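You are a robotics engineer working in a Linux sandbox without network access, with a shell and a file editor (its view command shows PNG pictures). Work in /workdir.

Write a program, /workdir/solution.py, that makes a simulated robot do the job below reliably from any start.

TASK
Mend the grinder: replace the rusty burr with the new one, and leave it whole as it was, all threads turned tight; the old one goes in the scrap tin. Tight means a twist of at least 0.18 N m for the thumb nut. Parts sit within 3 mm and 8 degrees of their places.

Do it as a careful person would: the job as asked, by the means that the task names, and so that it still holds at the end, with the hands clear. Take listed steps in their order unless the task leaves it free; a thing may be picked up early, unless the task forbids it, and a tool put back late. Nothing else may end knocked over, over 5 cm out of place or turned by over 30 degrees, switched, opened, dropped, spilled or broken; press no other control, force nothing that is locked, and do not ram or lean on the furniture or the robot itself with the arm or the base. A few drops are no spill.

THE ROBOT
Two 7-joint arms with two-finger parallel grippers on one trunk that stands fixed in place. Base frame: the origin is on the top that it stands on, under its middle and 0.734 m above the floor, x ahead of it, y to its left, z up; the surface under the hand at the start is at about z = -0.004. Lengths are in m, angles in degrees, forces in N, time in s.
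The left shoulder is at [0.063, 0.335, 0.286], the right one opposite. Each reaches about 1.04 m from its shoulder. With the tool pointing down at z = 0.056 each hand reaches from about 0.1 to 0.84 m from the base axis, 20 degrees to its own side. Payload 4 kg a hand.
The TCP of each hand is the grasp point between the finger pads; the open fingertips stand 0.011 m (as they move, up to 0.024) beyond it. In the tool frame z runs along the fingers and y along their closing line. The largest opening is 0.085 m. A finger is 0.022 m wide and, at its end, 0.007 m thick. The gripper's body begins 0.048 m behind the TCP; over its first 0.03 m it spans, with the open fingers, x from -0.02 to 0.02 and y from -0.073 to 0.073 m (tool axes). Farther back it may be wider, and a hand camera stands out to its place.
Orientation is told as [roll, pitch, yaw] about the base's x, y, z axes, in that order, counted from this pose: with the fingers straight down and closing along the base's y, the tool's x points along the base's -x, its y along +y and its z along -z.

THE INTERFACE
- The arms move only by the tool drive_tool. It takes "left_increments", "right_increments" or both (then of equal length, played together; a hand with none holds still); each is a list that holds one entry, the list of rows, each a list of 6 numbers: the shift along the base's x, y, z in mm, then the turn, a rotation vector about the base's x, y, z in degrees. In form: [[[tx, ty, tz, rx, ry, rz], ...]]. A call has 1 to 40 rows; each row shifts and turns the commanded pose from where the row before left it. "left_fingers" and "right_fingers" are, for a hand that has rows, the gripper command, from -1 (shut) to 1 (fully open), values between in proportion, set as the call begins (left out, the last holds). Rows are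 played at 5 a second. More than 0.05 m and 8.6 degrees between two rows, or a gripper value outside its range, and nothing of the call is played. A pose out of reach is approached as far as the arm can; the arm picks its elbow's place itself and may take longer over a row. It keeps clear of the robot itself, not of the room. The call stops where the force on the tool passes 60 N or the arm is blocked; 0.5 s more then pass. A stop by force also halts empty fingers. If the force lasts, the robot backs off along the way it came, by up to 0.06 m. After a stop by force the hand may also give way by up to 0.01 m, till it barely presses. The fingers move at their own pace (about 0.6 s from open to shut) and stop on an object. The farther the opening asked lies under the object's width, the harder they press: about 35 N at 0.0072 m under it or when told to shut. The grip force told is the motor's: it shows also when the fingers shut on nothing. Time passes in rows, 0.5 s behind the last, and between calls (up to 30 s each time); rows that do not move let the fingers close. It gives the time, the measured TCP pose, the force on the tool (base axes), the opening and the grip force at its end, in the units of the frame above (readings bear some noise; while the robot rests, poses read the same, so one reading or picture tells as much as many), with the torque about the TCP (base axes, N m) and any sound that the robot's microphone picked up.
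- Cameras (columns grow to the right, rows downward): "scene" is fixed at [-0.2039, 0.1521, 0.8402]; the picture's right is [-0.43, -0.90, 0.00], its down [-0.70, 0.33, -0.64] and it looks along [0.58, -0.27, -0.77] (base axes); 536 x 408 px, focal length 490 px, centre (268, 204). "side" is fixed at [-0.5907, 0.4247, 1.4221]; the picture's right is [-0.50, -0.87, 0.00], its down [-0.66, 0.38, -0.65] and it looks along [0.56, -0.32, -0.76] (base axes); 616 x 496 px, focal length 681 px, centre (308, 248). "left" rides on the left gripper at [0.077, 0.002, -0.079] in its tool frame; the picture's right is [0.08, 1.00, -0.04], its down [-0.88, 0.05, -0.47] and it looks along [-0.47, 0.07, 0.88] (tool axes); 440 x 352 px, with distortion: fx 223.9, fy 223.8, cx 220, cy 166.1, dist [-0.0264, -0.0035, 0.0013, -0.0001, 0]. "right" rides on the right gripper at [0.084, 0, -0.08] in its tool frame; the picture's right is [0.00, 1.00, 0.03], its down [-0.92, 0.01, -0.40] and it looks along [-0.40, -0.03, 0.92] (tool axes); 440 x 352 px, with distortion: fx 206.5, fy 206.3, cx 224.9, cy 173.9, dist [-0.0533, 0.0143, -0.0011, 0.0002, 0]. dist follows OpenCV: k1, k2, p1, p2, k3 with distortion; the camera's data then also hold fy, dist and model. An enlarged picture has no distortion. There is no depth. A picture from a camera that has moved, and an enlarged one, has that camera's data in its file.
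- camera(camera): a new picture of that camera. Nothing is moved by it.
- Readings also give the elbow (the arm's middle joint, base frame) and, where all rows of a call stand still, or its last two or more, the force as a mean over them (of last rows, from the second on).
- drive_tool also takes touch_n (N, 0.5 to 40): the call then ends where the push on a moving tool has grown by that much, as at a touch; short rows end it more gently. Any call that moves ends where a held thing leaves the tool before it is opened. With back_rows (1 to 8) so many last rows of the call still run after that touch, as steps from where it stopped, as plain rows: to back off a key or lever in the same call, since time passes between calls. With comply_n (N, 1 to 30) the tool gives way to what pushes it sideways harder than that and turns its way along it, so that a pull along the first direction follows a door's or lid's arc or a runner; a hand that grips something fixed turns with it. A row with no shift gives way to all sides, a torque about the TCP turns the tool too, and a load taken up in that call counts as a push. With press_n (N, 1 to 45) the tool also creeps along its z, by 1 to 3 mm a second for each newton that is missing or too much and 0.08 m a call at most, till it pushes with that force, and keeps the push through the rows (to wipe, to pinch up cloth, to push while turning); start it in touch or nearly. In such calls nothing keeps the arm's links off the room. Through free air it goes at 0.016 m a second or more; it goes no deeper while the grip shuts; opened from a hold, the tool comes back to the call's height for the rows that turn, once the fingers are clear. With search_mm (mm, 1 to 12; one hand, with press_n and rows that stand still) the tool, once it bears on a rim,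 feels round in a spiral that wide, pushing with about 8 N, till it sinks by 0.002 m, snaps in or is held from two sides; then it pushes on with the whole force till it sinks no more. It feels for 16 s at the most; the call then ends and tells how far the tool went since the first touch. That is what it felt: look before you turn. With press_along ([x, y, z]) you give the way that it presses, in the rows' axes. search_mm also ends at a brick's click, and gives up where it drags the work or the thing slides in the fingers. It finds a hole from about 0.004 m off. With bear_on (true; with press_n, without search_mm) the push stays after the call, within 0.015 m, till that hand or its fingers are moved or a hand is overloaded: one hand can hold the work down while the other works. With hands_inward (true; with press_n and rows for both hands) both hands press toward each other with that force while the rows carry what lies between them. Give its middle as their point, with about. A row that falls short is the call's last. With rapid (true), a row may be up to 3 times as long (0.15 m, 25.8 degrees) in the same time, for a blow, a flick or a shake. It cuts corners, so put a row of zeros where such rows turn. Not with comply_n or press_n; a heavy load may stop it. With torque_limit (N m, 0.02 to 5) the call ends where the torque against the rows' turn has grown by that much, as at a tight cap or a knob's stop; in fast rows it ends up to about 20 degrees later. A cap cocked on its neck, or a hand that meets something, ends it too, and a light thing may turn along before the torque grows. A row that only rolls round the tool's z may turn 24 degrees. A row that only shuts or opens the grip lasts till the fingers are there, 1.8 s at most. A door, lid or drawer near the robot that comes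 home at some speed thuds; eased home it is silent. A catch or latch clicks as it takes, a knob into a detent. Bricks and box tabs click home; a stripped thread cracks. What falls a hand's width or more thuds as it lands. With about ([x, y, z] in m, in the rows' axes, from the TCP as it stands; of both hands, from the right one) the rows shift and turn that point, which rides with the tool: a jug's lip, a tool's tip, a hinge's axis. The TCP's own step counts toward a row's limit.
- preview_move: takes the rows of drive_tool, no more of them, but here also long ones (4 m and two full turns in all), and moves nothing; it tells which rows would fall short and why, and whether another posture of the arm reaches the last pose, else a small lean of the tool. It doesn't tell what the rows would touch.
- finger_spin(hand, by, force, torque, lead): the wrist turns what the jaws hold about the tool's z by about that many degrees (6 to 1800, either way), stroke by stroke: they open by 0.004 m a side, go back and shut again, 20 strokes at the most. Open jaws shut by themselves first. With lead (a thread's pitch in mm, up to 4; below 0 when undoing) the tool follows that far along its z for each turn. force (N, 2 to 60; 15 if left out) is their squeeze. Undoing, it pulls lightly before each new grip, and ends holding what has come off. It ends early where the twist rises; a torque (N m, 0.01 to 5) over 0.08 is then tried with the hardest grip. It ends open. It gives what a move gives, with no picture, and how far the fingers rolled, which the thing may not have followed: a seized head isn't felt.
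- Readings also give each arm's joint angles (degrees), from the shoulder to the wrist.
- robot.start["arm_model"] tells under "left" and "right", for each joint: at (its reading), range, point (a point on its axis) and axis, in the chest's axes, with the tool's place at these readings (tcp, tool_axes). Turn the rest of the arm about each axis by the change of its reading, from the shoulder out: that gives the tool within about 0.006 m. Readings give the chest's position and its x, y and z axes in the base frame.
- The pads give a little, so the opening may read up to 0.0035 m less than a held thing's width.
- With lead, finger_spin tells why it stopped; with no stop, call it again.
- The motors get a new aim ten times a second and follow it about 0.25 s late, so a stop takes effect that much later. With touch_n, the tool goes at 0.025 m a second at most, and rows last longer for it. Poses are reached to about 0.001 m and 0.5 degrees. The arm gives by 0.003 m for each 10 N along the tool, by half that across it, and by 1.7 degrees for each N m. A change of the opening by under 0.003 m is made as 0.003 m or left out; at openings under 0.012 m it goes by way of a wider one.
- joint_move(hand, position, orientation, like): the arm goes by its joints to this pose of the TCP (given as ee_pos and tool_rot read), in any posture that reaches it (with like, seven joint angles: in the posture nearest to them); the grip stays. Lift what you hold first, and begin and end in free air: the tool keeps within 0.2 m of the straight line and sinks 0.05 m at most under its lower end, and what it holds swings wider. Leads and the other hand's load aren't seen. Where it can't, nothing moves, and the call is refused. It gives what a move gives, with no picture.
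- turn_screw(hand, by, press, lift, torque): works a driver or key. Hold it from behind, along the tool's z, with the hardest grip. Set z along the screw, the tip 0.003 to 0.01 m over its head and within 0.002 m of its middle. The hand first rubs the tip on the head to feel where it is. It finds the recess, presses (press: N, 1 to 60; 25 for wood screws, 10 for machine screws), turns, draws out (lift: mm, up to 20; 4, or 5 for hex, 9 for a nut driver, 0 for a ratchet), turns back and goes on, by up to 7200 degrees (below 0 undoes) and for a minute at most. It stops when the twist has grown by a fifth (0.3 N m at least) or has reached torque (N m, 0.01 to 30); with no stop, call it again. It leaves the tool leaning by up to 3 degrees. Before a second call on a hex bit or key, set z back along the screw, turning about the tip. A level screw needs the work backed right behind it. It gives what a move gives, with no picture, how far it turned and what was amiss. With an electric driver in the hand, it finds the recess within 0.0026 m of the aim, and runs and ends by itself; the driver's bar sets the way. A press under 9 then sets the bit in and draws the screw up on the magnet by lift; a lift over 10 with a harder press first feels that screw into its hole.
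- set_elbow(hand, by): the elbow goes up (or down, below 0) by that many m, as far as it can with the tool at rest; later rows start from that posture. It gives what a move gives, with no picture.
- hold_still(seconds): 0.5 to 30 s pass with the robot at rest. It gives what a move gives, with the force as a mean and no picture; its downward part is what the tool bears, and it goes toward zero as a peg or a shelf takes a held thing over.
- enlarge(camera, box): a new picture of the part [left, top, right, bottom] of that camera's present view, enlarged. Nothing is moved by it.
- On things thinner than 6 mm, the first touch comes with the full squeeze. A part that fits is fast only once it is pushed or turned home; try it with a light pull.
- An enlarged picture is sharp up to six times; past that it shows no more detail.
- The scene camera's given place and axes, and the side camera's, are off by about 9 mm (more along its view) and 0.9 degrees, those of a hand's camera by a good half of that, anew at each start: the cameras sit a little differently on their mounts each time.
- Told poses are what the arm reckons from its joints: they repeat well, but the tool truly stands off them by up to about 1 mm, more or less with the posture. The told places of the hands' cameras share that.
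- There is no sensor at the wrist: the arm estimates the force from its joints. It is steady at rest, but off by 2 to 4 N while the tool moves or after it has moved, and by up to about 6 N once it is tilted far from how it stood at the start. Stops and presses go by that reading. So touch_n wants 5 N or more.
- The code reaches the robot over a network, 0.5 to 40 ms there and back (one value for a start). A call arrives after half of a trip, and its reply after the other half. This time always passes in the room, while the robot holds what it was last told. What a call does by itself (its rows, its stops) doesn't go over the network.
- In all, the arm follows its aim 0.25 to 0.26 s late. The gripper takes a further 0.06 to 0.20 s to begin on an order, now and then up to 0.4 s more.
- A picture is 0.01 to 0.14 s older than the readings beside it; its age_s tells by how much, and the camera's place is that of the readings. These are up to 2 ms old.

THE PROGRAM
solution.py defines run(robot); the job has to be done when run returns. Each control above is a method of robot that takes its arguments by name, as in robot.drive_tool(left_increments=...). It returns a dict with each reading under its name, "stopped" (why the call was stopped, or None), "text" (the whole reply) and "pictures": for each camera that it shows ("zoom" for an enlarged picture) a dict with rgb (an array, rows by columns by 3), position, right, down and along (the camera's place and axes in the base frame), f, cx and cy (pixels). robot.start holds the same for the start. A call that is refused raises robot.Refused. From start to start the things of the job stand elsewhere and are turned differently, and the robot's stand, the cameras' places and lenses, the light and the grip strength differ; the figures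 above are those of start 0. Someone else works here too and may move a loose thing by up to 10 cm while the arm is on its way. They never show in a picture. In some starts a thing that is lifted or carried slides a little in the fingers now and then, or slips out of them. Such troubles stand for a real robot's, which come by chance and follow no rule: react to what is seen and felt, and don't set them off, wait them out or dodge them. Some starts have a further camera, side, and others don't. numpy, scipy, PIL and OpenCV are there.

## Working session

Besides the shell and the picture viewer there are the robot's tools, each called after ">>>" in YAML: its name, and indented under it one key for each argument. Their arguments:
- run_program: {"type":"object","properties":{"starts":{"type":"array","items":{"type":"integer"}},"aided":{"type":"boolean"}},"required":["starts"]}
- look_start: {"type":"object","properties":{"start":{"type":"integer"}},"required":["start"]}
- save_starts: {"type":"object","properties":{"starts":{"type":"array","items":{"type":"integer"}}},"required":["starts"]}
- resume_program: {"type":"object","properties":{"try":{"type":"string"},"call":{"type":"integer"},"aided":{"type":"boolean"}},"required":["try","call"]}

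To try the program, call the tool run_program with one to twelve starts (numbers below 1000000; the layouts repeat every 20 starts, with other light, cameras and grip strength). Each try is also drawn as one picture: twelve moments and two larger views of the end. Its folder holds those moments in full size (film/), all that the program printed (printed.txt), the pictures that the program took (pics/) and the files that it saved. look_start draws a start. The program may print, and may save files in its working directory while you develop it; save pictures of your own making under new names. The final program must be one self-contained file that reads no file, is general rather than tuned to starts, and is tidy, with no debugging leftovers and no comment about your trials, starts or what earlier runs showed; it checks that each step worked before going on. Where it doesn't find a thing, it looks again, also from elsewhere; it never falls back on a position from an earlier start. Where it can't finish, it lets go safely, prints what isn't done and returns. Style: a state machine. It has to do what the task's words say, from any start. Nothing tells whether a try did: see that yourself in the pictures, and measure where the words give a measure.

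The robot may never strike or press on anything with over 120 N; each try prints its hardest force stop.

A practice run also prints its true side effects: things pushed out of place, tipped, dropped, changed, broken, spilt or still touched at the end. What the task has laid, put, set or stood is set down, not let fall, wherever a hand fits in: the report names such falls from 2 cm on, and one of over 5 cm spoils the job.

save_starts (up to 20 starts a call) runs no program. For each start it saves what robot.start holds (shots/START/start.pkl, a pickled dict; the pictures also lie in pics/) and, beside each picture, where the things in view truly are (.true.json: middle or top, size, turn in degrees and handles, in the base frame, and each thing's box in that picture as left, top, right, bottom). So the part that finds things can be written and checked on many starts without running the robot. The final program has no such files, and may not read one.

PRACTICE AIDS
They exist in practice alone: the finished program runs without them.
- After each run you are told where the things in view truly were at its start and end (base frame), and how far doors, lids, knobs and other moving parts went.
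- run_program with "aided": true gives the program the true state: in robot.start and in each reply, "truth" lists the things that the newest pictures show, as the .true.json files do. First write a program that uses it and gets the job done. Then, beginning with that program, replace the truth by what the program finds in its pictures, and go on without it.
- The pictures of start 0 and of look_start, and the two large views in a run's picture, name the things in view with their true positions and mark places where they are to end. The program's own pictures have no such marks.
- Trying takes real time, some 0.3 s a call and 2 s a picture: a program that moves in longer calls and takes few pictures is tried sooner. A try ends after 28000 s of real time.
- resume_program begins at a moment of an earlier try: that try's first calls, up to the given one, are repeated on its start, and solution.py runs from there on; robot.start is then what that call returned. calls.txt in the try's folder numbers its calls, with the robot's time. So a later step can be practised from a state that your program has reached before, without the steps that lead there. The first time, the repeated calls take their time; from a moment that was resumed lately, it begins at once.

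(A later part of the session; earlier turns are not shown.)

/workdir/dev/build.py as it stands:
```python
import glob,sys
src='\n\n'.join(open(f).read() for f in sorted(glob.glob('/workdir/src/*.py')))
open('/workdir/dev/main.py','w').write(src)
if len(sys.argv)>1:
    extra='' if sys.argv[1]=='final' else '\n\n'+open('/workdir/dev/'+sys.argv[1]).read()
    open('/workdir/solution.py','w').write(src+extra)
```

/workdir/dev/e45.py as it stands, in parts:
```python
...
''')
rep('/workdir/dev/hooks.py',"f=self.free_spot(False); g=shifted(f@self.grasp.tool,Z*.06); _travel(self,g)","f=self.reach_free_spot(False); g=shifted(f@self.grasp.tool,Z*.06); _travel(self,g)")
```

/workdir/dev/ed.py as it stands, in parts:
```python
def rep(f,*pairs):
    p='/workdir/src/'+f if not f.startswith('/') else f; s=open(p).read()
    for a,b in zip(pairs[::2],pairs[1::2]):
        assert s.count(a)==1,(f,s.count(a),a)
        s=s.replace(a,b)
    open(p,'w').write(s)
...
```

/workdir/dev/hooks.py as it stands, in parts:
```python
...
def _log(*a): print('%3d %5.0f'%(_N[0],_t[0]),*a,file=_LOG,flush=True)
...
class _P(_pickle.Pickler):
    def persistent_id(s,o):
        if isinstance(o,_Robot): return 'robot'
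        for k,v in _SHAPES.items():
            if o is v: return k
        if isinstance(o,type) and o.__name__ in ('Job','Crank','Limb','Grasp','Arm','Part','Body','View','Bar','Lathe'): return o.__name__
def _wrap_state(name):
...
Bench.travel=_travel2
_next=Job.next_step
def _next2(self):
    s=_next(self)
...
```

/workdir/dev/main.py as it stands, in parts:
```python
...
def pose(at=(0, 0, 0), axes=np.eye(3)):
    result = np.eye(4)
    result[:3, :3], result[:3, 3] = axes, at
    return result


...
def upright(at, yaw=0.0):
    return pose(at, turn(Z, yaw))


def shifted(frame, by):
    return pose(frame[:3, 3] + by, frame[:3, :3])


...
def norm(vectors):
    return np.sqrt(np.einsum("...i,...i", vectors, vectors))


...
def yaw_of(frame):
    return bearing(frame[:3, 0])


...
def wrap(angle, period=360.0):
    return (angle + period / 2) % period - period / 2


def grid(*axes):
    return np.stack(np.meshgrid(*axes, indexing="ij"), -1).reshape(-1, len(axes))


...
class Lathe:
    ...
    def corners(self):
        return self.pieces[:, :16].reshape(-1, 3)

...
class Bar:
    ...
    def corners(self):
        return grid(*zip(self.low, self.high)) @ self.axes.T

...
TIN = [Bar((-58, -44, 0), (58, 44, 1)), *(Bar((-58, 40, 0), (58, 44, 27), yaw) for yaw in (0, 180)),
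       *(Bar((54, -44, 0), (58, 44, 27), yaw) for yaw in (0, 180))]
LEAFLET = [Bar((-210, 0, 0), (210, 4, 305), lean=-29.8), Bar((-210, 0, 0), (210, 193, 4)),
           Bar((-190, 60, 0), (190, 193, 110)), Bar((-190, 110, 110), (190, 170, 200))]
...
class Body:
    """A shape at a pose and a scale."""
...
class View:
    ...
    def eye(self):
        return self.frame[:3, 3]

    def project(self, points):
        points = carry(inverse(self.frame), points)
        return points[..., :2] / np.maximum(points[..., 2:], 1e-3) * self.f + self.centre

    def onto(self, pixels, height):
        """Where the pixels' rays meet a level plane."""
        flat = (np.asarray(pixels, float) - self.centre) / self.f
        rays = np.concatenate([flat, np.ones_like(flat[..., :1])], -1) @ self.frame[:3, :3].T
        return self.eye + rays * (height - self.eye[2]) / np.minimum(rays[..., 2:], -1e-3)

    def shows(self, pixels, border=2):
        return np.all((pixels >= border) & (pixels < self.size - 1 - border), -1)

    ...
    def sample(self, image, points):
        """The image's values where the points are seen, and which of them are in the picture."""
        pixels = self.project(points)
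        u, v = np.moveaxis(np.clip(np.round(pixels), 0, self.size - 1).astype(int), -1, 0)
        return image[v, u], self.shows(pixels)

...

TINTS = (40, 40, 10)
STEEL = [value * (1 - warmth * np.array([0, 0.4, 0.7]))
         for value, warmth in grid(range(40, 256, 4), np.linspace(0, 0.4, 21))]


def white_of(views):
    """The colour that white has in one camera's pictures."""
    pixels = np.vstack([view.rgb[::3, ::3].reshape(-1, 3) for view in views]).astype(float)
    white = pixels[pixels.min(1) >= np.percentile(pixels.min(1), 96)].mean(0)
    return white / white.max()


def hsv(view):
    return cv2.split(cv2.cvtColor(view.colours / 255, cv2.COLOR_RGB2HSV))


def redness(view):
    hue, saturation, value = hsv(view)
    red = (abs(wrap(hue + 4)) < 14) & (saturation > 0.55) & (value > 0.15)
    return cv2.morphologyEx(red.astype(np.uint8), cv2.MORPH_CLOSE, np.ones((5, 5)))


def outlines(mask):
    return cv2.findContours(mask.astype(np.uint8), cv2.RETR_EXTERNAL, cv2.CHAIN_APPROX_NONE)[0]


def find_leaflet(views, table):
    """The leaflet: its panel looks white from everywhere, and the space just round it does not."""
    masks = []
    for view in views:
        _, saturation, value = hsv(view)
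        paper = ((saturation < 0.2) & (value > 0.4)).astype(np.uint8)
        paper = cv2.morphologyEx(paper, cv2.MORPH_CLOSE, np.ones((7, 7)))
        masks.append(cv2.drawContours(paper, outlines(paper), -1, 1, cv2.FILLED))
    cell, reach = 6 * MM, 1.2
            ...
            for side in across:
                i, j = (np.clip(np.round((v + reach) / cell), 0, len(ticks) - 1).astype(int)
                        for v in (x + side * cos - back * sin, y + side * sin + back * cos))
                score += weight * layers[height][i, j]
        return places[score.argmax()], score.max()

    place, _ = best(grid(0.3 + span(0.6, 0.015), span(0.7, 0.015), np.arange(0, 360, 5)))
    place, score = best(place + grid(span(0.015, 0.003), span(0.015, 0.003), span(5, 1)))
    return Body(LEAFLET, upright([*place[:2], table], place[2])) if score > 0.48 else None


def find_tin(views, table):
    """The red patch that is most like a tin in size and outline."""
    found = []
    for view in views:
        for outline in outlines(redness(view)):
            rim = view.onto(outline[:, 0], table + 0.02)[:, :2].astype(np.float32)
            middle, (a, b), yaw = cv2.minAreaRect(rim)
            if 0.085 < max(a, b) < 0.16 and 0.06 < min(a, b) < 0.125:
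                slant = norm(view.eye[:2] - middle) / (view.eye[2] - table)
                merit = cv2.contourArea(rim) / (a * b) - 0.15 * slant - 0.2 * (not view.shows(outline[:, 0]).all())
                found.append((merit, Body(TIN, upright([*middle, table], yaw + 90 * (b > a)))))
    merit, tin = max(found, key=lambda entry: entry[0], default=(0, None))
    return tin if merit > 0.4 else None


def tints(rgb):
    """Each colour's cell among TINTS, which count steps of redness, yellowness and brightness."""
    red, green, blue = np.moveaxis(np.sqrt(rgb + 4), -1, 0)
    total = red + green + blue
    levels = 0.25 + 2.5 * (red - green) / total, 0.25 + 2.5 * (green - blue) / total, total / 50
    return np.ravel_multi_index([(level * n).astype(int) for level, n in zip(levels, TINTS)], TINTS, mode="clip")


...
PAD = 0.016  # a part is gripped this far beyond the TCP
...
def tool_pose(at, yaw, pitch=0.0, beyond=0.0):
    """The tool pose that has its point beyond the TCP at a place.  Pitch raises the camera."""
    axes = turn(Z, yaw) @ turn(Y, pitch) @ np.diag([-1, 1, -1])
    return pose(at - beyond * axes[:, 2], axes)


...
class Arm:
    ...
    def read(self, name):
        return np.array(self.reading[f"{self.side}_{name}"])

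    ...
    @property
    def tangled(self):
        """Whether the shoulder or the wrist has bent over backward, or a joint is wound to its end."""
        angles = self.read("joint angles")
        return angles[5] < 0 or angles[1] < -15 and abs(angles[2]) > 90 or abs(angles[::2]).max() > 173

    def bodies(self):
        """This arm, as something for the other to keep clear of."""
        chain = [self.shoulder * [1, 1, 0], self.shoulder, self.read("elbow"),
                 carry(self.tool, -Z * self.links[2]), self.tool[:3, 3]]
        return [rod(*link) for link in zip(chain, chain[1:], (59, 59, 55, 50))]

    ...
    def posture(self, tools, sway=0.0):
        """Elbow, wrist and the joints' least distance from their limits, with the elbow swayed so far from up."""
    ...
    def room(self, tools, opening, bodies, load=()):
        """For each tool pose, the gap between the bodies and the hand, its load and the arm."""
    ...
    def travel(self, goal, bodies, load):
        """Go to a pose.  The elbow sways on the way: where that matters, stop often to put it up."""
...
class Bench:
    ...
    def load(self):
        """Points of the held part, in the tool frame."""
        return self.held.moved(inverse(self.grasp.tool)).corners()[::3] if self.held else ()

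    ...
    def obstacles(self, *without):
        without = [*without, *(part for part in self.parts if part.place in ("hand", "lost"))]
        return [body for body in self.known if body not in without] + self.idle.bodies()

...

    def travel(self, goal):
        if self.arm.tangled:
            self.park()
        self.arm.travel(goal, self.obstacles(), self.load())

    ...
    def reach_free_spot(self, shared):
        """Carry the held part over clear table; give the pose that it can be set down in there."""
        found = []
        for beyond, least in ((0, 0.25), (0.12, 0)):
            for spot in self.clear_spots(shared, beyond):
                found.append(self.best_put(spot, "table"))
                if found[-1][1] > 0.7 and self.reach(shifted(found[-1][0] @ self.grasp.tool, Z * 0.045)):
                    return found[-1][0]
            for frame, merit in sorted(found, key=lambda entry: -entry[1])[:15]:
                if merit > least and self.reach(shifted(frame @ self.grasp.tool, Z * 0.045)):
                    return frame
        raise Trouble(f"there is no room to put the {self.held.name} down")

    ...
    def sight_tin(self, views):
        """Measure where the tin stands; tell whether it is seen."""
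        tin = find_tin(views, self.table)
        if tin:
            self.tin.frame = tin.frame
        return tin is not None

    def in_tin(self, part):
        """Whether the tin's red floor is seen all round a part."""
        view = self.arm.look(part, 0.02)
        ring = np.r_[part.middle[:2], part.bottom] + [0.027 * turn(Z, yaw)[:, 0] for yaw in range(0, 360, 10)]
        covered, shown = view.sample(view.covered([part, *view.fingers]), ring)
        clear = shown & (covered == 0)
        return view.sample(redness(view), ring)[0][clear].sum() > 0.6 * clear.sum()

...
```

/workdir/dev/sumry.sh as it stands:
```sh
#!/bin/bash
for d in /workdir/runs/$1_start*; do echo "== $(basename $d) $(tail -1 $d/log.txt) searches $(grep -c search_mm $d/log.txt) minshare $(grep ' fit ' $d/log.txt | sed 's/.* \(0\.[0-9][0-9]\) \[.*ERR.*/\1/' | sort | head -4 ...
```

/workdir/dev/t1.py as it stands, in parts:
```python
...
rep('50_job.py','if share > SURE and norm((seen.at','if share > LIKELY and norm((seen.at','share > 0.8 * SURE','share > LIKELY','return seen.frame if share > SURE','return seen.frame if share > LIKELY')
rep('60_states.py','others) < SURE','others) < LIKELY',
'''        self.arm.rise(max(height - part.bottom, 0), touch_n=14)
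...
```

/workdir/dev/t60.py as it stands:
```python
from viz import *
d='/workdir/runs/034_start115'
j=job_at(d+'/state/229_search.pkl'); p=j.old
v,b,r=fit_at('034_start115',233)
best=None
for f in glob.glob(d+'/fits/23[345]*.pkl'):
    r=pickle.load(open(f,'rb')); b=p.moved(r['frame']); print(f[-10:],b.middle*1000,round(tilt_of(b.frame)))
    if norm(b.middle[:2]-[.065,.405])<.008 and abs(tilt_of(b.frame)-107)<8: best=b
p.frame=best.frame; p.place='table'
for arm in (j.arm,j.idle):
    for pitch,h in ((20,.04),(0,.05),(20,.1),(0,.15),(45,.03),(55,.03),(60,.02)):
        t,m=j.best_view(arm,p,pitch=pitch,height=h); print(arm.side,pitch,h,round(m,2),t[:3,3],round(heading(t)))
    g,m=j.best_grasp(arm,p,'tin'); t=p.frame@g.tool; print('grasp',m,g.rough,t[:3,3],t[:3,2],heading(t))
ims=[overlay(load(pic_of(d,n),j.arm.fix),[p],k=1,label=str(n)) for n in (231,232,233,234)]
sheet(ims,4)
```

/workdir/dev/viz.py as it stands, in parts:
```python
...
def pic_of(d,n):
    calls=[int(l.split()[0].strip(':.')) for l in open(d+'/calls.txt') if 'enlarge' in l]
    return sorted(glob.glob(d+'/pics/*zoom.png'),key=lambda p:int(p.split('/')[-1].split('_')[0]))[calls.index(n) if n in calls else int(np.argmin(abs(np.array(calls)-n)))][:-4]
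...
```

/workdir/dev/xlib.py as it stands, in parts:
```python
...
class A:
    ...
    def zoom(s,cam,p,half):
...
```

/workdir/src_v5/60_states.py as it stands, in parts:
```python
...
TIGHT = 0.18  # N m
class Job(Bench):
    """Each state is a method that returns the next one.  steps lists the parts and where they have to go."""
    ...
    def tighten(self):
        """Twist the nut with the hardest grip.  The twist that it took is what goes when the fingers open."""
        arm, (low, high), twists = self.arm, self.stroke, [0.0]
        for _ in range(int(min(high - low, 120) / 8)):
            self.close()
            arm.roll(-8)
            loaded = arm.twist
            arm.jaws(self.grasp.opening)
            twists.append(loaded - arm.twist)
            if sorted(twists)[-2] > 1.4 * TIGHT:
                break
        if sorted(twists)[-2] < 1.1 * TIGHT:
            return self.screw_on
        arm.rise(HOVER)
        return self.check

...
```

```bash
cd /workdir/dev; cat >> t60.py <<'E'
a=j.arm; print(a.links,a.shoulder)
for pitch in (20,30,40,50,60,70):
    t=tool_pose(np.array([.065,.405,.01]),270,pitch,PAD)[None]; e,w,m=a.posture(t); far=norm(w-a.shoulder)
    print(pitch,w,far,m,np.degrees(np.arccos((far**2-a.links[0]**2-a.links[1]**2)/2/a.links[0]/a.links[1])),a.room(t,.05,j.obstacles(p)), a.posture(np.array([shifted(t[0],Z*.055)]))[2])
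E
python t60.py | tail -7
```

```text
[0.42 0.31 0.31] [0.06 0.33 0.29]
20 [[0.06 0.29 0.32]] [0.05] [-39.] [nan] [-0.07] [-39.]
30 [[0.06 0.24 0.29]] [0.09] [-39.] [nan] [-0.09] [-37.34]
40 [[0.06 0.2  0.26]] [0.14] [-25.43] [166.43] [-0.09] [-25.32]
50 [[0.06 0.16 0.22]] [0.19] [-14.68] [155.68] [-0.08] [-17.04]
60 [[0.06 0.12 0.17]] [0.24] [-5.39] [146.39] [-0.07] [-9.27]
70 [[0.06 0.1  0.12]] [0.28] [-1.9] [137.67] [-0.08] [-2.03]/workdir/dev/t60.py:19: RuntimeWarning: invalid value encountered in arccos
  print(pitch,w,far,m,np.degrees(np.arccos((far**2-a.links[0]**2-a.links[1]**2)/2/a.links[0]/a.links[1])),a.room(t,.05,j.obstacles(p)), a.posture(np.array([shifted(t[0],Z*.055)]))[2])
```

View /tmp/m.png

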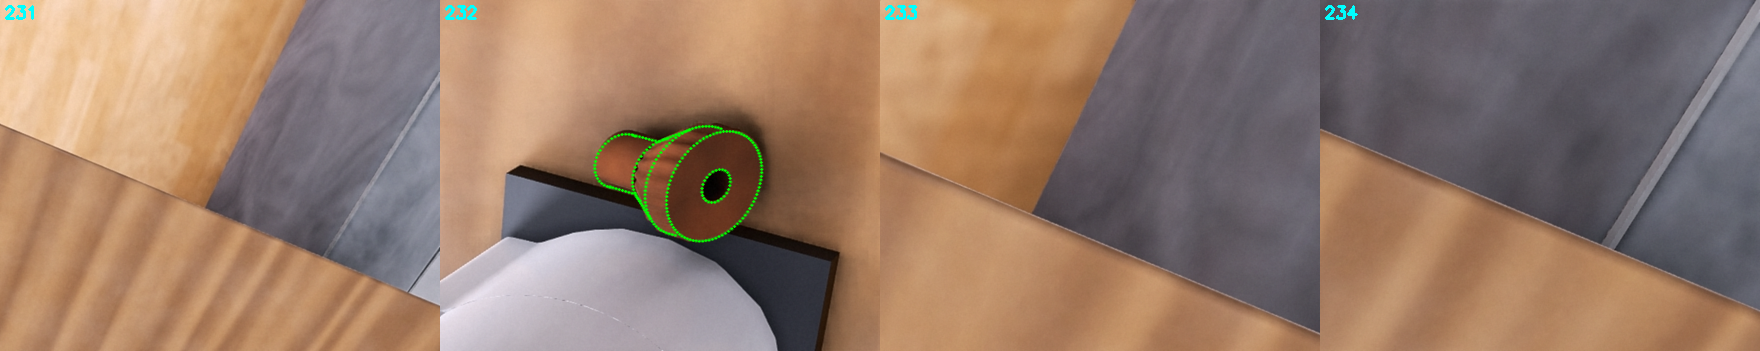

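```bash
cd /workdir/dev; cat >> t60.py <<'E'
print('----')
for pitch in (-35,25,40,50,60):
    print(pitch,end=': ')
    for yaw in ((30,45,60,75,90,105,120,135,150) if pitch>0 else (240,270,300)):
        t=tool_pose(np.array([.065,.408,.01]),yaw,pitch,PAD); t=np.array([t,shifted(t,Z*.055)]); e,w,m=a.posture(t)
        print('%d:%.0f/%.0f'%(yaw,m.min(),1000*a.room(t,.055,j.obstacles(p)).min()),end='  ')
    print()
E
python t60.py 2>/dev/null | sed -n '/----/,$p'
```

```text
----
-35: 240:-1/1  270:-0/16  300:-2/1  
25: 30:-13/-22  45:-11/-29  60:-10/-34  75:-9/-37  90:-9/-38  105:-9/-37  120:-11/-34  135:-12/-29  150:-15/-22  
40: 30:-2/-14  45:-2/-5  60:-2/-3  75:-2/-3  90:-2/-3  105:-2/-3  120:-2/-3  135:-2/-5  150:-2/-16  
50: 30:-2/-8  45:-2/-4  60:-2/2  75:-2/9  90:-2/17  105:-2/9  120:-2/2  135:-2/-4  150:-2/-13  
60: 30:-2/-8  45:-2/-4  60:-2/2  75:-2/9  90:-2/17  105:-2/9  120:-2/2  135:-2/-4  150:-2/-9  
```

```bash
cd /workdir/dev; cat ed.py; python - <<'E'
from ed import *
import re
s=open('/workdir/src/25_find.py').read()
a=s.index('def redness'); b=s.index('def outlines')
s=s[:a]+'''def coloured(view, colour):
    """The mask of the pixels that have about a colour's hue and saturation."""
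    hue, saturation, value = hsv(view)
    mask = (abs(wrap(hue - colour[0] + 5)) < 13) & (saturation > 0.8 * colour[1]) & (value > 0.15)
    return cv2.morphologyEx(mask.astype(np.uint8), cv2.MORPH_CLOSE, np.ones((5, 5)))


'''+s[b:]
a=s.index('def find_tin'); b=s.index('def tints')
s=s[:a]+'''class Tin(Body):
    """The scrap tin, with the hue and saturation that it has within its outline in a view."""

    def __init__(self, frame, view, outline):
        super().__init__(TIN, frame)
        hue, saturation, _ = hsv(view)
        inside = cv2.fillPoly(np.zeros(hue.shape, np.uint8), [outline], 1) > 0
        self.colour = np.median(wrap(hue[inside])), np.median(saturation[inside])


def find_tin(views, table):
    """The patch, in any shade of red, that is most like a tin in size and outline."""
    found = []
    for view, red in itertools.product(views, REDS):
        for outline in (outline for outline in outlines(coloured(view, red)) if len(outline) > 80):
            rim = view.onto(outline[:, 0], table + 0.02)[:, :2].astype(np.float32)
            middle, (a, b), yaw = cv2.minAreaRect(rim)
            if 0.085 < max(a, b) < 0.16 and 0.06 < min(a, b) < 0.125:
                slant = norm(view.eye[:2] - middle) / (view.eye[2] - table)
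                flaws = 0.15 * slant + 3 * norm(np.sort([a, b]) - TIN_RIM) + 0.2 * (not view.shows(outline[:, 0]).all())
                frame = upright([*middle, table], yaw + 90 * (b > a))
                found.append((cv2.contourArea(rim) / (a * b) - flaws, frame, view, outline))
    merit, *best = max(found, key=lambda entry: entry[0], default=[0])
    return Tin(*best) if merit > 0.4 else None


'''+s[b:]
s=s.replace('''TINTS = (40, 40, 10)
''','''TINTS = (40, 40, 10)
REDS = grid((-5, 1, 7, 13), (0.62, 0.72, 0.82))  # hues and saturations
TIN_RIM = 0.088, 0.110
''')
open('/workdir/src/25_find.py','w').write(s)
s=open('/workdir/src/50_job.py').read()
s=s.replace("self.tin.frame = tin.frame","self.tin.frame, self.tin.colour = tin.frame, tin.colour")
s=s.replace("view.sample(redness(view), ring)","view.sample(coloured(view, self.tin.colour), ring)")
s=s.replace('''    def travel(self, goal):
        if self.arm.tangled:
''','''    def travel(self, goal):
        """Go to a pose.  With a load, the arm takes the long way round to unwind only if it has to."""
        if self.arm.wound or self.arm.bent_back and not self.held:
''')
open('/workdir/src/50_job.py','w').write(s)
s=open('/workdir/src/30_arm.py').read()
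a=s.index('    def tangled'); b=s.index('    def bodies')
s=s[:a]+'''    def bent_back(self):
        """Whether the shoulder or the wrist has bent over backward."""
        angles = self.read("joint angles")
        return angles[5] < 0 or angles[1] < -15 and abs(angles[2]) > 90

    @property
    def wound(self):
        """Whether a joint that rolls is at its end."""
        return abs(self.read("joint angles")[::2]).max() > 173

'''+s[b:]
open('/workdir/src/30_arm.py','w').write(s)
E
sed -i "s/'Job','Crank','Limb'/'Job','Tin','Crank','Limb'/" hooks.py
cp main.py main_v5.py; python build.py; cat > tintest.py <<'E'
from viz import *
import main_v5, os, time
rng=np.random.default_rng(0); R={'old':[],'new':[]}; FP=[]; S=[]
for d in sorted(glob.glob('/workdir/runs/034_*')):
    r=pickle.load(open(sorted(glob.glob(d+'/fits/0??.pkl'))[0],'rb')); T=np.array(r['truth']['scrap']['top']); yaw=r['truth']['scrap']['yaw']
    pics=sorted(glob.glob(d+'/pics/*zoom.png'),key=lambda p:int(p.split('/')[-1].split('_')[0]))[:12]
    tin=Body(TIN,upright(T-Z*.004,yaw))
    for k in range(4):
        gain=np.exp(rng.normal(size=3)*.07*(k>0)); vs=[]
        for p in pics:
            v=load(p[:-4],np.zeros(6)); v.white=gain; vs.append(v)
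            px=v.project(tin.corners()); whole=v.shows(px).all()
            for name,f in (('old',main_v5.find_tin),('new',find_tin)):
                t=f([v],T[2]-.004); e=norm((t.at-T)[:2]) if t else np.nan
                if whole: R[name].append(e)
                if t and e>.035: FP.append((name,d[-8:],p[-12:],k,round(e,3)))
        t0=time.process_time(); t=find_tin(vs,-.005); S.append(norm((t.at-T)[:2]) if t else np.nan)
        if k==0: print(d[-9:],np.array(t.colour),round(S[-1],3),round(time.process_time()-t0,1))
for n in R: e=np.array(R[n]); print(n,len(e),'miss',np.isnan(e).sum(),'median %.4f max %.4f'%(np.nanmedian(e),np.nanmax(e)))
print(FP); print(np.isnan(S).sum(),np.nanmax(S))
E
python tintest.py
```

```text
def rep(f,*pairs):
    p='/workdir/src/'+f if not f.startswith('/') else f; s=open(p).read()
    for a,b in zip(pairs[::2],pairs[1::2]):
        assert s.count(a)==1,(f,s.count(a),a)
        s=s.replace(a,b)
    open(p,'w').write(s)
def fn(f,name,new):
    import re
    p='/workdir/src/'+f; s=open(p).read()
    m=re.search(r'^( *)def '+name+r'\(.*?\n(?=\n+(?:\1(?:def |@|# |class )|\S)|\Z)',s,re.S|re.M); assert m,name
    s=s[:m.start()]+new.lstrip('\n')+s[m.end():] if new.strip() else s[:m.start()]+s[m.end():].lstrip('\n')
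    open(p,'w').write(s)
start1000 [1.43 0.7 ] 0.005 0.6
start1001 [1.57 0.6 ] 0.002 0.6
start1002 [-4.08  0.68] 0.005 0.5
start1003 [0.2  0.68] 0.006 0.6
_start110 [5.8  0.71] 0.009 0.6
_start112 [-11.14   0.61] 0.015 0.7
_start113 [5.81 0.71] 0.003 0.6
_start114 [-0.51  0.73] 0.001 0.6
_start115 [0.81 0.7 ] 0.007 0.6
_start116 [9.67 0.73] 0.01 0.6
_start118 [-0.42  0.65] 0.016 0.6
_start119 [1.92 0.73] 0.01 0.6
old 116 miss 2 median 0.0059 max 0.0271
new 116 miss 0 median 0.0060 max 0.0171
[('new', 'start119', '021_zoom.png', 2, np.float64(0.182))]
0 0.01603105273732844
```

```bash
cd /workdir/dev; cat > tintest2.py <<'E'
from viz import *
import main, inspect
src=inspect.getsource(find_tin).replace("    merit, *best","    return found\n    merit, *best"); exec(src.replace('find_tin','all_tins'),main.__dict__)
rng=np.random.default_rng(1); TR=[];FA=[];PA=[]
for d in sorted(glob.glob('/workdir/runs/034_*')):
    r=pickle.load(open(sorted(glob.glob(d+'/fits/0??.pkl'))[0],'rb')); T=np.array(r['truth']['scrap']['top']); yaw=r['truth']['scrap']['yaw']
    pics=sorted(glob.glob(d+'/pics/*zoom.png'),key=lambda p:int(p.split('/')[-1].split('_')[0]))[:70]
    tin=Body(TIN,upright(T-Z*.004,yaw))
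    for k in range(3):
        gain=[np.ones(3),np.array([.92,1.03,1.0]),np.array([.95,.95,1.12])][k]
        for p in pics:
            v=load(p[:-4],np.zeros(6)); v.white=gain
            if v.f>700: continue
            F=main.all_tins([v],T[2]-.004); whole=v.shows(v.project(tin.corners())).all()
            if not F:
                if whole: print('miss',d[-8:],p[-12:],k)
                continue
            m,*b=max(F,key=lambda e:e[0]); t=Tin(*b); e=norm((t.at-T)[:2])
            (FA if e>.04 else TR if whole else PA).append((m,e,*t.colour))
for n,a in (('true',TR),('partial',PA)): a=np.array(a); print(n,len(a)); print(np.percentile(a,[0,5,50,95,100],axis=0).round(3).T)
print(np.array(sorted(FA))[-10:],len(FA))
E
python tintest2.py
```

```text
miss tart1000 180_zoom.png 0
miss tart1000 361_zoom.png 0
miss tart1000 180_zoom.png 1
miss tart1000 180_zoom.png 2
miss tart1000 361_zoom.png 2
miss tart1002 149_zoom.png 0
miss tart1002 270_zoom.png 0
miss tart1002 290_zoom.png 0
miss tart1002 149_zoom.png 1
miss tart1002 290_zoom.png 1
miss tart1002 149_zoom.png 2
miss tart1002 185_zoom.png 2
miss tart1002 270_zoom.png 2
miss tart1002 290_zoom.png 2
miss start110 166_zoom.png 0
miss start110 172_zoom.png 0
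miss start110 272_zoom.png 0
miss start110 172_zoom.png 1
miss start110 272_zoom.png 1
miss start110 166_zoom.png 2
miss start110 172_zoom.png 2
miss start110 272_zoom.png 2
miss start113 163_zoom.png 0
miss start113 168_zoom.png 0
miss start113 342_zoom.png 0
miss start113 352_zoom.png 0
miss start113 163_zoom.png 1
miss start113 168_zoom.png 1
miss start113 342_zoom.png 1
miss start113 352_zoom.png 1
miss start113 163_zoom.png 2
miss start113 168_zoom.png 2
miss start113 342_zoom.png 2
miss start113 352_zoom.png 2
miss start115 204_zoom.png 0
miss start115 186_zoom.png 2
miss start115 204_zoom.png 2
true 179
[[  0.1    0.42   0.86   0.93   0.94]
 [  0.     0.     0.01   0.02   0.04]
 [-11.14  -9.     2.79  12.58  16.68]
 [  0.6    0.62   0.73   0.79   1.  ]]
partial 185
[[  0.16   0.24   0.41   0.91   0.92]
 [  0.     0.     0.01   0.04   0.04]
 [-10.7   -9.44   3.98  12.62  13.21]
 [  0.61   0.64   0.74   0.79   0.85]]
[[ 0.51  0.22 11.53  0.58]
 [ 0.51  0.23 17.27  0.65]
 [ 0.51  0.22 10.3   0.82]
 [ 0.52  0.43 14.42  0.92]
 [ 0.52  0.32 18.63  0.68]
 [ 0.52  0.31 11.51  0.66]
 [ 0.57  0.15 15.72  0.69]
 [ 0.57  0.21 11.11  0.8 ]
 [ 0.57  0.21 12.47  0.83]
 [ 0.6   0.15 19.08  0.67]] 246
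```

```bash
cd /workdir/dev; cat > tintest3.py <<'E'
from viz import *
import main, inspect, sys
src=inspect.getsource(find_tin).replace("    merit, *best","    return found\n    merit, *best"); exec(src.replace('find_tin','all_tins'),main.__dict__)
for d in sorted(glob.glob('/workdir/runs/%s_*'%sys.argv[1])):
    pics=sorted(glob.glob(d+'/pics/*zoom.png'),key=lambda p:int(p.split('/')[-1].split('_')[0]))
    def merit(p): return max([e[0] for e in main.all_tins([load(p,np.zeros(6))],-.005)],default=0)
    out=np.sort([merit(p[:-4]) for p in pics[:12]])[-3:]
    L=[int(l.split()[0]) for l in open(d+'/log.txt') if 'STATE set_down rusty' in l] if glob.glob(d+'/log.txt') else []
    calls=[int(l.split()[0]) for l in open(d+'/calls.txt') if 'enlarge' in l]
    print(d[-9:],out,[round(merit(pic_of(d,min(c for c in calls if c>n))),2) for n in L[:2]])
E
python tintest3.py '03[34]' | sed 's/np.float64//g'
```

```text
start1000 [0.74 0.84 0.85] []
start1001 [0.86 0.86 0.89] []
start1002 [0.85 0.89 0.89] []
start1003 [0.86 0.91 0.91] []
start1004 [0.92 0.93 0.93] []
start1005 [0.86 0.87 0.87] []
start1006 [0.46 0.47 0.74] []
start1007 [0.63 0.84 0.89] []
start1008 [0.   0.8  0.85] []
start1009 [0.6  0.9  0.92] []
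start1000 [0.74 0.84 0.85] [(0.93)]
start1001 [0.86 0.86 0.9 ] [(0.93)]
start1002 [0.85 0.89 0.9 ] [(0.89)]
start1003 [0.87 0.9  0.91] [(0.93)]
_start110 [0.82 0.85 0.9 ] [(0.91)]
_start112 [0.59 0.81 0.81] [(0.89)]
_start113 [0.54 0.76 0.9 ] [(0.94)]
_start114 [0.88 0.9  0.91] [(0.93)]
_start115 [0.41 0.83 0.84] [0]
_start116 [0.34 0.44 0.83] [(0.92), (0.92)]
_start118 [0.   0.71 0.83] [(0.89)]
_start119 [0.43 0.5  0.86] [(0.91)]
```

```bash
cd /workdir/dev; python - <<'E'
from ed import *
rep('25_find.py',"if merit > 0.4 else None","if merit > 0.62 else None")
rep('60_states.py','''            if sorted(twists)[-2] > 1.4 * TIGHT:
                break
        if sorted(twists)[-2] < 1.1 * TIGHT:
            return self.screw_on
''','''            if sorted(twists)[-2] > 1.4 * TIGHT:
                break
        if sorted(twists)[-2] < 1.1 * TIGHT:
            return self.screw_on
        print(f"The thumb nut took a twist of {sorted(twists)[-2]:.2f} N m.")
''')
rep('/workdir/dev/hooks.py',"_next=Job.next_step\n",'''_meas=Job.measure
def _meas2(self):
    s=_meas(self); L=[b for b in self.known if b.shape is LEAFLET]; e=lambda b,n,k='centre': round(1000*norm((b.middle-_T[n][k])[:2])) if n in _T else '?'
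    _log('FRONT tin',e(self.tin,'scrap','top'),np.array(self.tin.colour),'leaflet',[(e(b,'grinder leaflet'),round(wrap(yaw_of(b.frame)-_T['grinder leaflet']['yaw']))) for b in L],'burr',self.new.place,e(self.new,'burr'),'crank',round(wrap(self.crank.seat_yaw-_T['grinder crank']['yaw'])),'hopper',round(wrap(self.hopper.seat_yaw-_T['brass hopper']['yaw'],120)),'table %.1f'%(1000*(self.table-_T['grinder base']['foot_top_z'][0])),'setbacks',self.setbacks)
    return None if 'endm' in _MODE else s
Job.measure=_meas2
_next=Job.next_step
''')
E
echo endm > mode.txt; cd ..; python dev/build.py hooks.py; rm -rf runs/034_start115/{fits,pics} runs/02[57]*/state
```

```text
(no output)
```

>>> run_program:
  starts: [2000,2001,2002,2003,2004,2005,2006,2007,2008,2009,2010,2011]
  aided: true

```text
start 2000: the program ran to its end; ended at 114 s after 63 calls; force stops 0; side effects: none; picture: runs/036_start2000/film.png
truly, at the start (base frame, m): grinder base middle [0.201, -0.014, 0.088], turned -57.0 degrees; burr middle [0.248, 0.098, 0.015], turned -84.0 degrees; brass hopper middle [0.201, -0.014, 0.118], turned -57.0 degrees; grinder crank middle [0.223, -0.048, 0.173], turned -57.0 degrees; thumb nut middle [0.201, -0.014, 0.178], turned -57.0 degrees; rusty burr middle [0.201, -0.014, 0.098], turned -57.0 degrees; scrap top [0.273, -0.336, 0.0], turned -83.0 degrees; grinder leaflet middle [0.467, -0.178, 0.129], turned -80.0 degrees; scrap tin middle [0.273, -0.336, 0.008], turned -83.0 degrees
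truly, at the end (base frame, m): grinder base middle [0.201, -0.014, 0.088], turned -57.0 degrees; burr middle [0.248, 0.098, 0.015], turned -84.0 degrees; brass hopper middle [0.201, -0.014, 0.118], turned -57.0 degrees; grinder crank middle [0.223, -0.048, 0.173], turned -57.0 degrees; thumb nut middle [0.201, -0.014, 0.178], turned -57.0 degrees; rusty burr middle [0.201, -0.014, 0.098], turned -57.0 degrees; scrap top [0.273, -0.336, 0.0], turned -83.0 degrees; grinder leaflet middle [0.467, -0.178, 0.129], turned -80.0 degrees

start 2001: the program ran to its end; ended at 115 s after 63 calls; force stops 0; side effects: none; picture: runs/036_start2001/film.png
truly, at the start (base frame, m): grinder base middle [0.246, 0.026, 0.095], turned -131.0 degrees; burr middle [0.238, 0.226, 0.018], turned -54.0 degrees; brass hopper middle [0.246, 0.026, 0.127], turned -131.0 degrees; grinder crank middle [0.218, -0.006, 0.182], turned -131.0 degrees; thumb nut middle [0.246, 0.026, 0.191], turned -58.0 degrees; rusty burr middle [0.246, 0.026, 0.106], turned -131.0 degrees; scrap top [0.25, -0.194, 0.002], turned -60.0 degrees; grinder leaflet middle [0.52, 0.006, 0.131], turned -91.0 degrees; scrap tin middle [0.25, -0.194, 0.011], turned -60.0 degrees
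truly, at the end (base frame, m): grinder base middle [0.246, 0.026, 0.095], turned -131.0 degrees; burr middle [0.238, 0.226, 0.018], turned -54.0 degrees; brass hopper middle [0.246, 0.026, 0.127], turned -131.0 degrees; grinder crank middle [0.218, -0.006, 0.182], turned -131.0 degrees; thumb nut middle [0.246, 0.026, 0.191], turned -58.0 degrees; rusty burr middle [0.246, 0.026, 0.106], turned -131.0 degrees; scrap top [0.25, -0.194, 0.002], turned -60.0 degrees; grinder leaflet middle [0.52, 0.006, 0.131], turned -91.0 degrees; scrap tin middle [0.25, -0.194, 0.011], turned -60.0 degrees

start 2002: the program ran to its end; ended at 117 s after 64 calls; force stops 0; side effects: none; picture: runs/036_start2002/film.png
truly, at the start (base frame, m): grinder base middle [0.469, 0.017, 0.089], turned 111.0 degrees; burr middle [0.431, -0.191, 0.011], turned 81.0 degrees; brass hopper middle [0.469, 0.017, 0.12], turned 111.0 degrees; grinder crank middle [0.454, 0.056, 0.176], turned 111.0 degrees; thumb nut middle [0.469, 0.017, 0.185], turned -153.0 degrees; rusty burr middle [0.469, 0.017, 0.099], turned 111.0 degrees; scrap top [0.407, 0.19, -0.004], turned 79.0 degrees; grinder leaflet middle [0.207, -0.016, 0.124], turned 100.0 degrees; scrap tin middle [0.407, 0.19, 0.005], turned 79.0 degrees
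truly, at the end (base frame, m): grinder base middle [0.469, 0.017, 0.089], turned 111.0 degrees; burr middle [0.431, -0.191, 0.011], turned 81.0 degrees; brass hopper middle [0.469, 0.017, 0.12], turned 111.0 degrees; grinder crank middle [0.454, 0.056, 0.176], turned 111.0 degrees; thumb nut middle [0.469, 0.017, 0.185], turned -153.0 degrees; rusty burr middle [0.469, 0.017, 0.099], turned 111.0 degrees; scrap top [0.407, 0.19, -0.004], turned 79.0 degrees; grinder leaflet middle [0.207, -0.016, 0.124], turned 100.0 degrees; scrap tin middle [0.407, 0.19, 0.005], turned 79.0 degrees

start 2003: the program ran to its end; ended at 141 s after 75 calls; force stops 0; side effects: none; picture: runs/036_start2003/film.png
truly, at the start (base frame, m): grinder base middle [0.603, 0.042, 0.087], turned 94.0 degrees; burr middle [0.478, -0.188, 0.011], turned 86.0 degrees; brass hopper middle [0.603, 0.042, 0.118], turned 94.0 degrees; grinder crank middle [0.601, 0.083, 0.172], turned 93.0 degrees; thumb nut middle [0.603, 0.042, 0.18], turned 107.0 degrees; rusty burr middle [0.603, 0.042, 0.097], turned 94.0 degrees; scrap top [0.429, 0.214, -0.004], turned 86.0 degrees; grinder leaflet middle [0.204, 0.016, 0.124], turned 89.0 degrees; scrap tin middle [0.429, 0.214, 0.005], turned 86.0 degrees
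truly, at the end (base frame, m): grinder base middle [0.603, 0.042, 0.087], turned 94.0 degrees; burr middle [0.478, -0.188, 0.011], turned 86.0 degrees; brass hopper middle [0.603, 0.042, 0.118], turned 94.0 degrees; grinder crank middle [0.601, 0.083, 0.172], turned 93.0 degrees; thumb nut middle [0.603, 0.042, 0.18], turned 107.0 degrees; rusty burr middle [0.603, 0.042, 0.097], turned 94.0 degrees; scrap top [0.429, 0.214, -0.004], turned 86.0 degrees; scrap tin middle [0.429, 0.214, 0.005], turned 86.0 degrees

start 2004: the program ran to its end; ended at 118 s after 64 calls; force stops 0; side effects: none; picture: runs/036_start2004/film.png
truly, at the start (base frame, m): grinder base middle [0.44, -0.045, 0.081], turned 62.0 degrees; burr middle [0.438, -0.225, 0.009], turned 78.0 degrees; brass hopper middle [0.44, -0.045, 0.111], turned 62.0 degrees; grinder crank middle [0.458, -0.01, 0.165], turned 62.0 degrees; thumb nut middle [0.44, -0.045, 0.17], turned 62.0 degrees; rusty burr middle [0.44, -0.045, 0.091], turned 62.0 degrees; scrap top [0.482, 0.235, -0.006], turned 92.0 degrees; scrap tin middle [0.482, 0.235, 0.003], turned 92.0 degrees; grinder leaflet middle [0.188, 0.025, 0.123], turned 79.0 degrees
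truly, at the end (base frame, m): grinder base middle [0.44, -0.045, 0.081], turned 62.0 degrees; burr middle [0.438, -0.225, 0.009], turned 78.0 degrees; brass hopper middle [0.44, -0.045, 0.111], turned 62.0 degrees; grinder crank middle [0.458, -0.01, 0.165], turned 62.0 degrees; thumb nut middle [0.44, -0.045, 0.17], turned 62.0 degrees; rusty burr middle [0.44, -0.045, 0.091], turned 62.0 degrees; scrap top [0.482, 0.235, -0.006], turned 92.0 degrees; grinder leaflet middle [0.188, 0.025, 0.123], turned 79.0 degrees; scrap tin middle [0.482, 0.235, 0.003], turned 92.0 degrees

start 2005: the program ran to its end; ended at 123 s after 68 calls; force stops 0; side effects: none; picture: runs/036_start2005/film.png
truly, at the start (base frame, m): grinder base middle [0.055, 0.193, 0.088], turned -77.0 degrees; burr middle [0.163, 0.274, 0.013], turned -90.0 degrees; brass hopper middle [0.055, 0.193, 0.118], turned -77.0 degrees; grinder crank middle [0.064, 0.154, 0.173], turned -77.0 degrees; thumb nut middle [0.055, 0.193, 0.179], turned -77.0 degrees; rusty burr middle [0.055, 0.193, 0.097], turned -77.0 degrees; scrap top [0.147, -0.106, -0.002], turned -108.0 degrees; grinder leaflet middle [0.458, 0.008, 0.126], turned -87.0 degrees; scrap tin middle [0.147, -0.106, 0.008], turned -108.0 degrees
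truly, at the end (base frame, m): grinder base middle [0.055, 0.193, 0.088], turned -77.0 degrees; burr middle [0.163, 0.274, 0.013], turned -90.0 degrees; brass hopper middle [0.055, 0.193, 0.118], turned -77.0 degrees; grinder crank middle [0.064, 0.154, 0.173], turned -77.0 degrees; thumb nut middle [0.055, 0.193, 0.179], turned -77.0 degrees; rusty burr middle [0.055, 0.193, 0.097], turned -77.0 degrees; scrap top [0.147, -0.106, -0.002], turned -108.0 degrees; scrap tin middle [0.147, -0.106, 0.008], turned -108.0 degrees; grinder leaflet middle [0.458, 0.008, 0.126], turned -87.0 degrees

start 2006: the program ran to its end; ended at 114 s after 63 calls; force stops 0; side effects: none; picture: runs/036_start2006/film.png
truly, at the start (base frame, m): grinder base middle [0.211, -0.025, 0.087], turned 63.0 degrees; burr middle [0.114, -0.172, 0.013], turned 104.0 degrees; brass hopper middle [0.211, -0.025, 0.118], turned 63.0 degrees; grinder crank middle [0.23, 0.011, 0.173], turned 63.0 degrees; thumb nut middle [0.211, -0.025, 0.178], turned 63.0 degrees; rusty burr middle [0.211, -0.025, 0.097], turned 63.0 degrees; scrap top [0.022, 0.195, -0.002], turned 63.0 degrees
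truly, at the end (base frame, m): grinder base middle [0.211, -0.025, 0.087], turned 63.0 degrees; burr middle [0.114, -0.172, 0.013], turned 104.0 degrees; brass hopper middle [0.211, -0.025, 0.118], turned 63.0 degrees; grinder crank middle [0.23, 0.011, 0.173], turned 63.0 degrees; thumb nut middle [0.211, -0.025, 0.178], turned 63.0 degrees; rusty burr middle [0.211, -0.025, 0.097], turned 63.0 degrees; scrap top [0.022, 0.195, -0.002], turned 63.0 degrees; scrap tin middle [0.022, 0.195, 0.006], turned 63.0 degrees

start 2007: the program ran to its end; ended at 118 s after 64 calls; force stops 0; side effects: none; picture: runs/036_start2007/film.png
truly, at the start (base frame, m): grinder base middle [0.488, 0.008, 0.088], turned 118.0 degrees; burr middle [0.482, -0.125, 0.011], turned 87.0 degrees; brass hopper middle [0.488, 0.008, 0.119], turned 118.0 degrees; grinder crank middle [0.468, 0.045, 0.176], turned 118.0 degrees; thumb nut middle [0.488, 0.008, 0.182], turned 118.0 degrees; rusty burr middle [0.488, 0.008, 0.098], turned 118.0 degrees; scrap top [0.38, 0.268, -0.005], turned 89.0 degrees; grinder leaflet middle [0.196, -0.003, 0.124], turned 100.0 degrees; scrap tin middle [0.38, 0.268, 0.004], turned 89.0 degrees
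truly, at the end (base frame, m): grinder base middle [0.488, 0.008, 0.088], turned 118.0 degrees; burr middle [0.482, -0.125, 0.011], turned 87.0 degrees; brass hopper middle [0.488, 0.008, 0.119], turned 118.0 degrees; grinder crank middle [0.468, 0.045, 0.176], turned 118.0 degrees; thumb nut middle [0.488, 0.008, 0.182], turned 118.0 degrees; rusty burr middle [0.488, 0.008, 0.098], turned 118.0 degrees; scrap top [0.38, 0.268, -0.005], turned 89.0 degrees; grinder leaflet middle [0.196, -0.003, 0.124], turned 100.0 degrees; scrap tin middle [0.38, 0.268, 0.004], turned 89.0 degrees

start 2008: the program ran to its end; ended at 144 s after 79 calls; force stops 0; side effects: none; picture: runs/036_start2008/film.png
truly, at the start (base frame, m): grinder base middle [0.35, -0.223, 0.089], turned 31.0 degrees; burr middle [0.262, -0.068, 0.015], turned 5.0 degrees; brass hopper middle [0.35, -0.223, 0.119], turned 31.0 degrees; grinder crank middle [0.385, -0.202, 0.171], turned 31.0 degrees; thumb nut middle [0.35, -0.223, 0.179], turned 92.0 degrees; rusty burr middle [0.35, -0.223, 0.098], turned 31.0 degrees; scrap top [0.73, -0.093, 0.001], turned 19.0 degrees; grinder leaflet middle [0.415, 0.194, 0.129], turned 15.0 degrees
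truly, at the end (base frame, m): grinder base middle [0.35, -0.223, 0.089], turned 31.0 degrees; burr middle [0.262, -0.068, 0.015], turned 5.0 degrees; brass hopper middle [0.35, -0.223, 0.119], turned 31.0 degrees; grinder crank middle [0.385, -0.202, 0.171], turned 31.0 degrees; thumb nut middle [0.35, -0.223, 0.179], turned 92.0 degrees; rusty burr middle [0.35, -0.223, 0.098], turned 31.0 degrees; scrap top [0.73, -0.093, 0.001], turned 19.0 degrees

start 2009: the program ran to its end; ended at 142 s after 75 calls; force stops 0; side effects: none; picture: runs/036_start2009/film.png
truly, at the start (base frame, m): grinder base middle [0.483, 0.172, 0.092], turned 158.0 degrees; burr middle [0.669, 0.047, 0.014], turned 136.0 degrees; brass hopper middle [0.483, 0.172, 0.124], turned 158.0 degrees; grinder crank middle [0.444, 0.188, 0.179], turned 158.0 degrees; thumb nut middle [0.483, 0.172, 0.188], turned 5.0 degrees; rusty burr middle [0.483, 0.172, 0.102], turned 158.0 degrees; scrap top [0.216, 0.088, -0.001], turned -175.0 degrees; grinder leaflet middle [0.421, -0.209, 0.127], turned 167.0 degrees; scrap tin middle [0.216, 0.088, 0.008], turned -175.0 degrees
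truly, at the end (base frame, m): grinder base middle [0.483, 0.172, 0.092], turned 158.0 degrees; burr middle [0.669, 0.047, 0.014], turned 136.0 degrees; brass hopper middle [0.483, 0.172, 0.124], turned 158.0 degrees; grinder crank middle [0.444, 0.188, 0.179], turned 158.0 degrees; thumb nut middle [0.483, 0.172, 0.188], turned 5.0 degrees; rusty burr middle [0.483, 0.172, 0.102], turned 158.0 degrees; scrap top [0.216, 0.088, -0.001], turned -175.0 degrees; scrap tin middle [0.216, 0.088, 0.008], turned -175.0 degrees; grinder leaflet middle [0.421, -0.209, 0.127], turned 167.0 degrees

start 2010: the program ran to its end; ended at 117 s after 64 calls; force stops 0; side effects: none; picture: runs/036_start2010/film.png
truly, at the start (base frame, m): grinder base middle [0.489, 0.054, 0.085], turned 153.0 degrees; burr middle [0.724, 0.053, 0.012], turned -157.0 degrees; brass hopper middle [0.489, 0.054, 0.115], turned 153.0 degrees; grinder crank middle [0.453, 0.073, 0.168], turned 153.0 degrees; thumb nut middle [0.489, 0.054, 0.176], turned -23.0 degrees; rusty burr middle [0.489, 0.054, 0.095], turned 153.0 degrees; scrap top [0.315, 0.108, -0.003], turned -177.0 degrees; grinder leaflet middle [0.587, -0.21, 0.126], turned 159.0 degrees; scrap tin middle [0.315, 0.108, 0.005], turned -177.0 degrees
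truly, at the end (base frame, m): grinder base middle [0.489, 0.054, 0.085], turned 153.0 degrees; burr middle [0.724, 0.053, 0.012], turned -157.0 degrees; brass hopper middle [0.489, 0.054, 0.115], turned 153.0 degrees; grinder crank middle [0.453, 0.073, 0.168], turned 153.0 degrees; thumb nut middle [0.489, 0.054, 0.176], turned -23.0 degrees; rusty burr middle [0.489, 0.054, 0.095], turned 153.0 degrees; scrap top [0.315, 0.108, -0.003], turned -177.0 degrees; grinder leaflet middle [0.587, -0.21, 0.126], turned 159.0 degrees; scrap tin middle [0.315, 0.108, 0.005], turned -177.0 degrees

start 2011: the program ran to its end; ended at 114 s after 63 calls; force stops 0; side effects: none; picture: runs/036_start2011/film.png
truly, at the start (base frame, m): grinder base middle [0.235, -0.039, 0.094], turned -75.0 degrees; burr middle [0.179, 0.259, 0.017], turned -89.0 degrees; brass hopper middle [0.235, -0.039, 0.126], turned -75.0 degrees; grinder crank middle [0.246, -0.08, 0.18], turned -75.0 degrees; thumb nut middle [0.235, -0.039, 0.19], turned -87.0 degrees; rusty burr middle [0.235, -0.039, 0.104], turned -75.0 degrees; scrap top [0.165, -0.207, 0.001], turned -97.0 degrees; grinder leaflet middle [0.485, -0.001, 0.13], turned -109.0 degrees
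truly, at the end (base frame, m): grinder base middle [0.235, -0.039, 0.094], turned -75.0 degrees; burr middle [0.179, 0.259, 0.017], turned -89.0 degrees; brass hopper middle [0.235, -0.039, 0.126], turned -75.0 degrees; grinder crank middle [0.246, -0.08, 0.18], turned -75.0 degrees; thumb nut middle [0.235, -0.039, 0.19], turned -87.0 degrees; rusty burr middle [0.235, -0.039, 0.104], turned -75.0 degrees; scrap top [0.165, -0.207, 0.001], turned -97.0 degrees; grinder leaflet middle [0.485, -0.001, 0.13], turned -109.0 degrees; scrap tin middle [0.165, -0.207, 0.01], turned -97.0 degrees
```

```bash
cd /workdir; grep -h -E "FRONT|TROUBLE" runs/036_*/log.txt | cut -c1-150; grep -h CAL runs/036_*/log.txt | awk '{printf "%s/%s ",$4,$6}'; ls runs | grep -c 035
```

```text
 63   108 FRONT tin 10 [7.7 0.7] leaflet [(4, 1)] burr table 4 crank -1 hopper -1 table 1.8 setbacks 0
 63   109 FRONT tin 3 [-7.6  0.7] leaflet [(6, 1)] burr table 3 crank 0 hopper 0 table -1.4 setbacks 0
 64   112 FRONT tin 3 [3.9 0.7] leaflet [(5, 0)] burr table 1 crank 0 hopper 0 table -0.7 setbacks 0
 75   134 FRONT tin 5 [9.1 0.8] leaflet [(6, 1)] burr table 7 crank 0 hopper 0 table -0.8 setbacks 0
 64   112 FRONT tin 4 [-0.9  0.6] leaflet [(3, -1)] burr table 4 crank 0 hopper 1 table -0.3 setbacks 0
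 68   117 FRONT tin 7 [-3.8  0.7] leaflet [(6, -1)] burr table 3 crank 0 hopper -1 table 0.4 setbacks 0
 63   108 FRONT tin 4 [4.6 0.7] leaflet [] burr table 10 crank 0 hopper 1 table -2.0 setbacks 0
 64   112 FRONT tin 5 [-1.2  0.7] leaflet [(9, -1)] burr table 1 crank 0 hopper -1 table -0.8 setbacks 0
 79   138 FRONT tin 8 [8.6 0.7] leaflet [(4, 1)] burr table 2 crank -1 hopper -1 table -0.3 setbacks 0
 75   136 FRONT tin 4 [5.5 0.6] leaflet [(4, -1)] burr table 2 crank 0 hopper 0 table 1.8 setbacks 0
 64   111 FRONT tin 2 [10.5  0.8] leaflet [(10, 1)] burr table 1 crank -1 hopper 0 table 1.6 setbacks 0
 63   108 FRONT tin 3 [7.3 0.7] leaflet [(8, 3)] burr table 2 crank 0 hopper 0 table -0.2 setbacks 0
5/0.05 5/0.06 5/0.09 5/0.13 5/0.16 5/0.13 5/0.13 5/0.11 5/0.05 5/0.21 5/0.05 5/0.12 0
```

```bash
cd /workdir/dev; cat > leaftest.py <<'E'
from viz import *
import main, inspect, sys
src=inspect.getsource(find_leaflet).replace("    return Body(LEAF","    return score,place\n    return Body(LEAF"); exec(src.replace('find_leaflet','leaf2'),main.__dict__)
out=[]
for d in sorted(glob.glob('/workdir/runs/%s_*'%sys.argv[1])):
    pics=sorted(glob.glob(d+'/pics/*zoom.png'),key=lambda p:int(p.split('/')[-1].split('_')[0]))[:12]
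    if not pics: continue
    vs=[load(p[:-4],np.zeros(6)) for p in pics]
    for g in (vs[:6],vs[6:]):
        w=white_of(g)
        for v in g: v.white=w
    sat=np.median([np.median(hsv(v)[1]) for v in vs])
    out.append('%s:%.2f(s%.2f)'%(d.split('start')[-1],main.leaf2(vs,-.005)[0],sat))
print(' '.join(out))
E
python leaftest.py '03[346]'
```

```text
1000:0.76(s0.55) 1001:0.87(s0.44) 1002:0.76(s0.41) 1003:0.72(s0.41) 1004:0.68(s0.38) 1005:0.81(s0.48) 1006:0.47(s0.29) 1007:0.64(s0.32) 1008:0.79(s0.39) 1009:0.73(s0.36) 1000:0.77(s0.55) 1001:0.86(s0.44) 1002:0.77(s0.41) 1003:0.72(s0.41) 110:0.69(s0.54) 112:0.79(s0.30) 113:0.79(s0.51) 114:0.76(s0.65) 116:0.76(s0.31) 118:0.74(s0.32) 119:0.68(s0.38) 2000:0.82(s0.40) 2001:0.91(s0.32) 2002:0.72(s0.39) 2003:0.71(s0.39) 2004:0.65(s0.36) 2005:0.80(s0.38) 2006:0.41(s0.23) 2007:0.68(s0.39) 2008:0.78(s0.46) 2009:0.78(s0.33) 2010:0.74(s0.58) 2011:0.77(s0.55)
```

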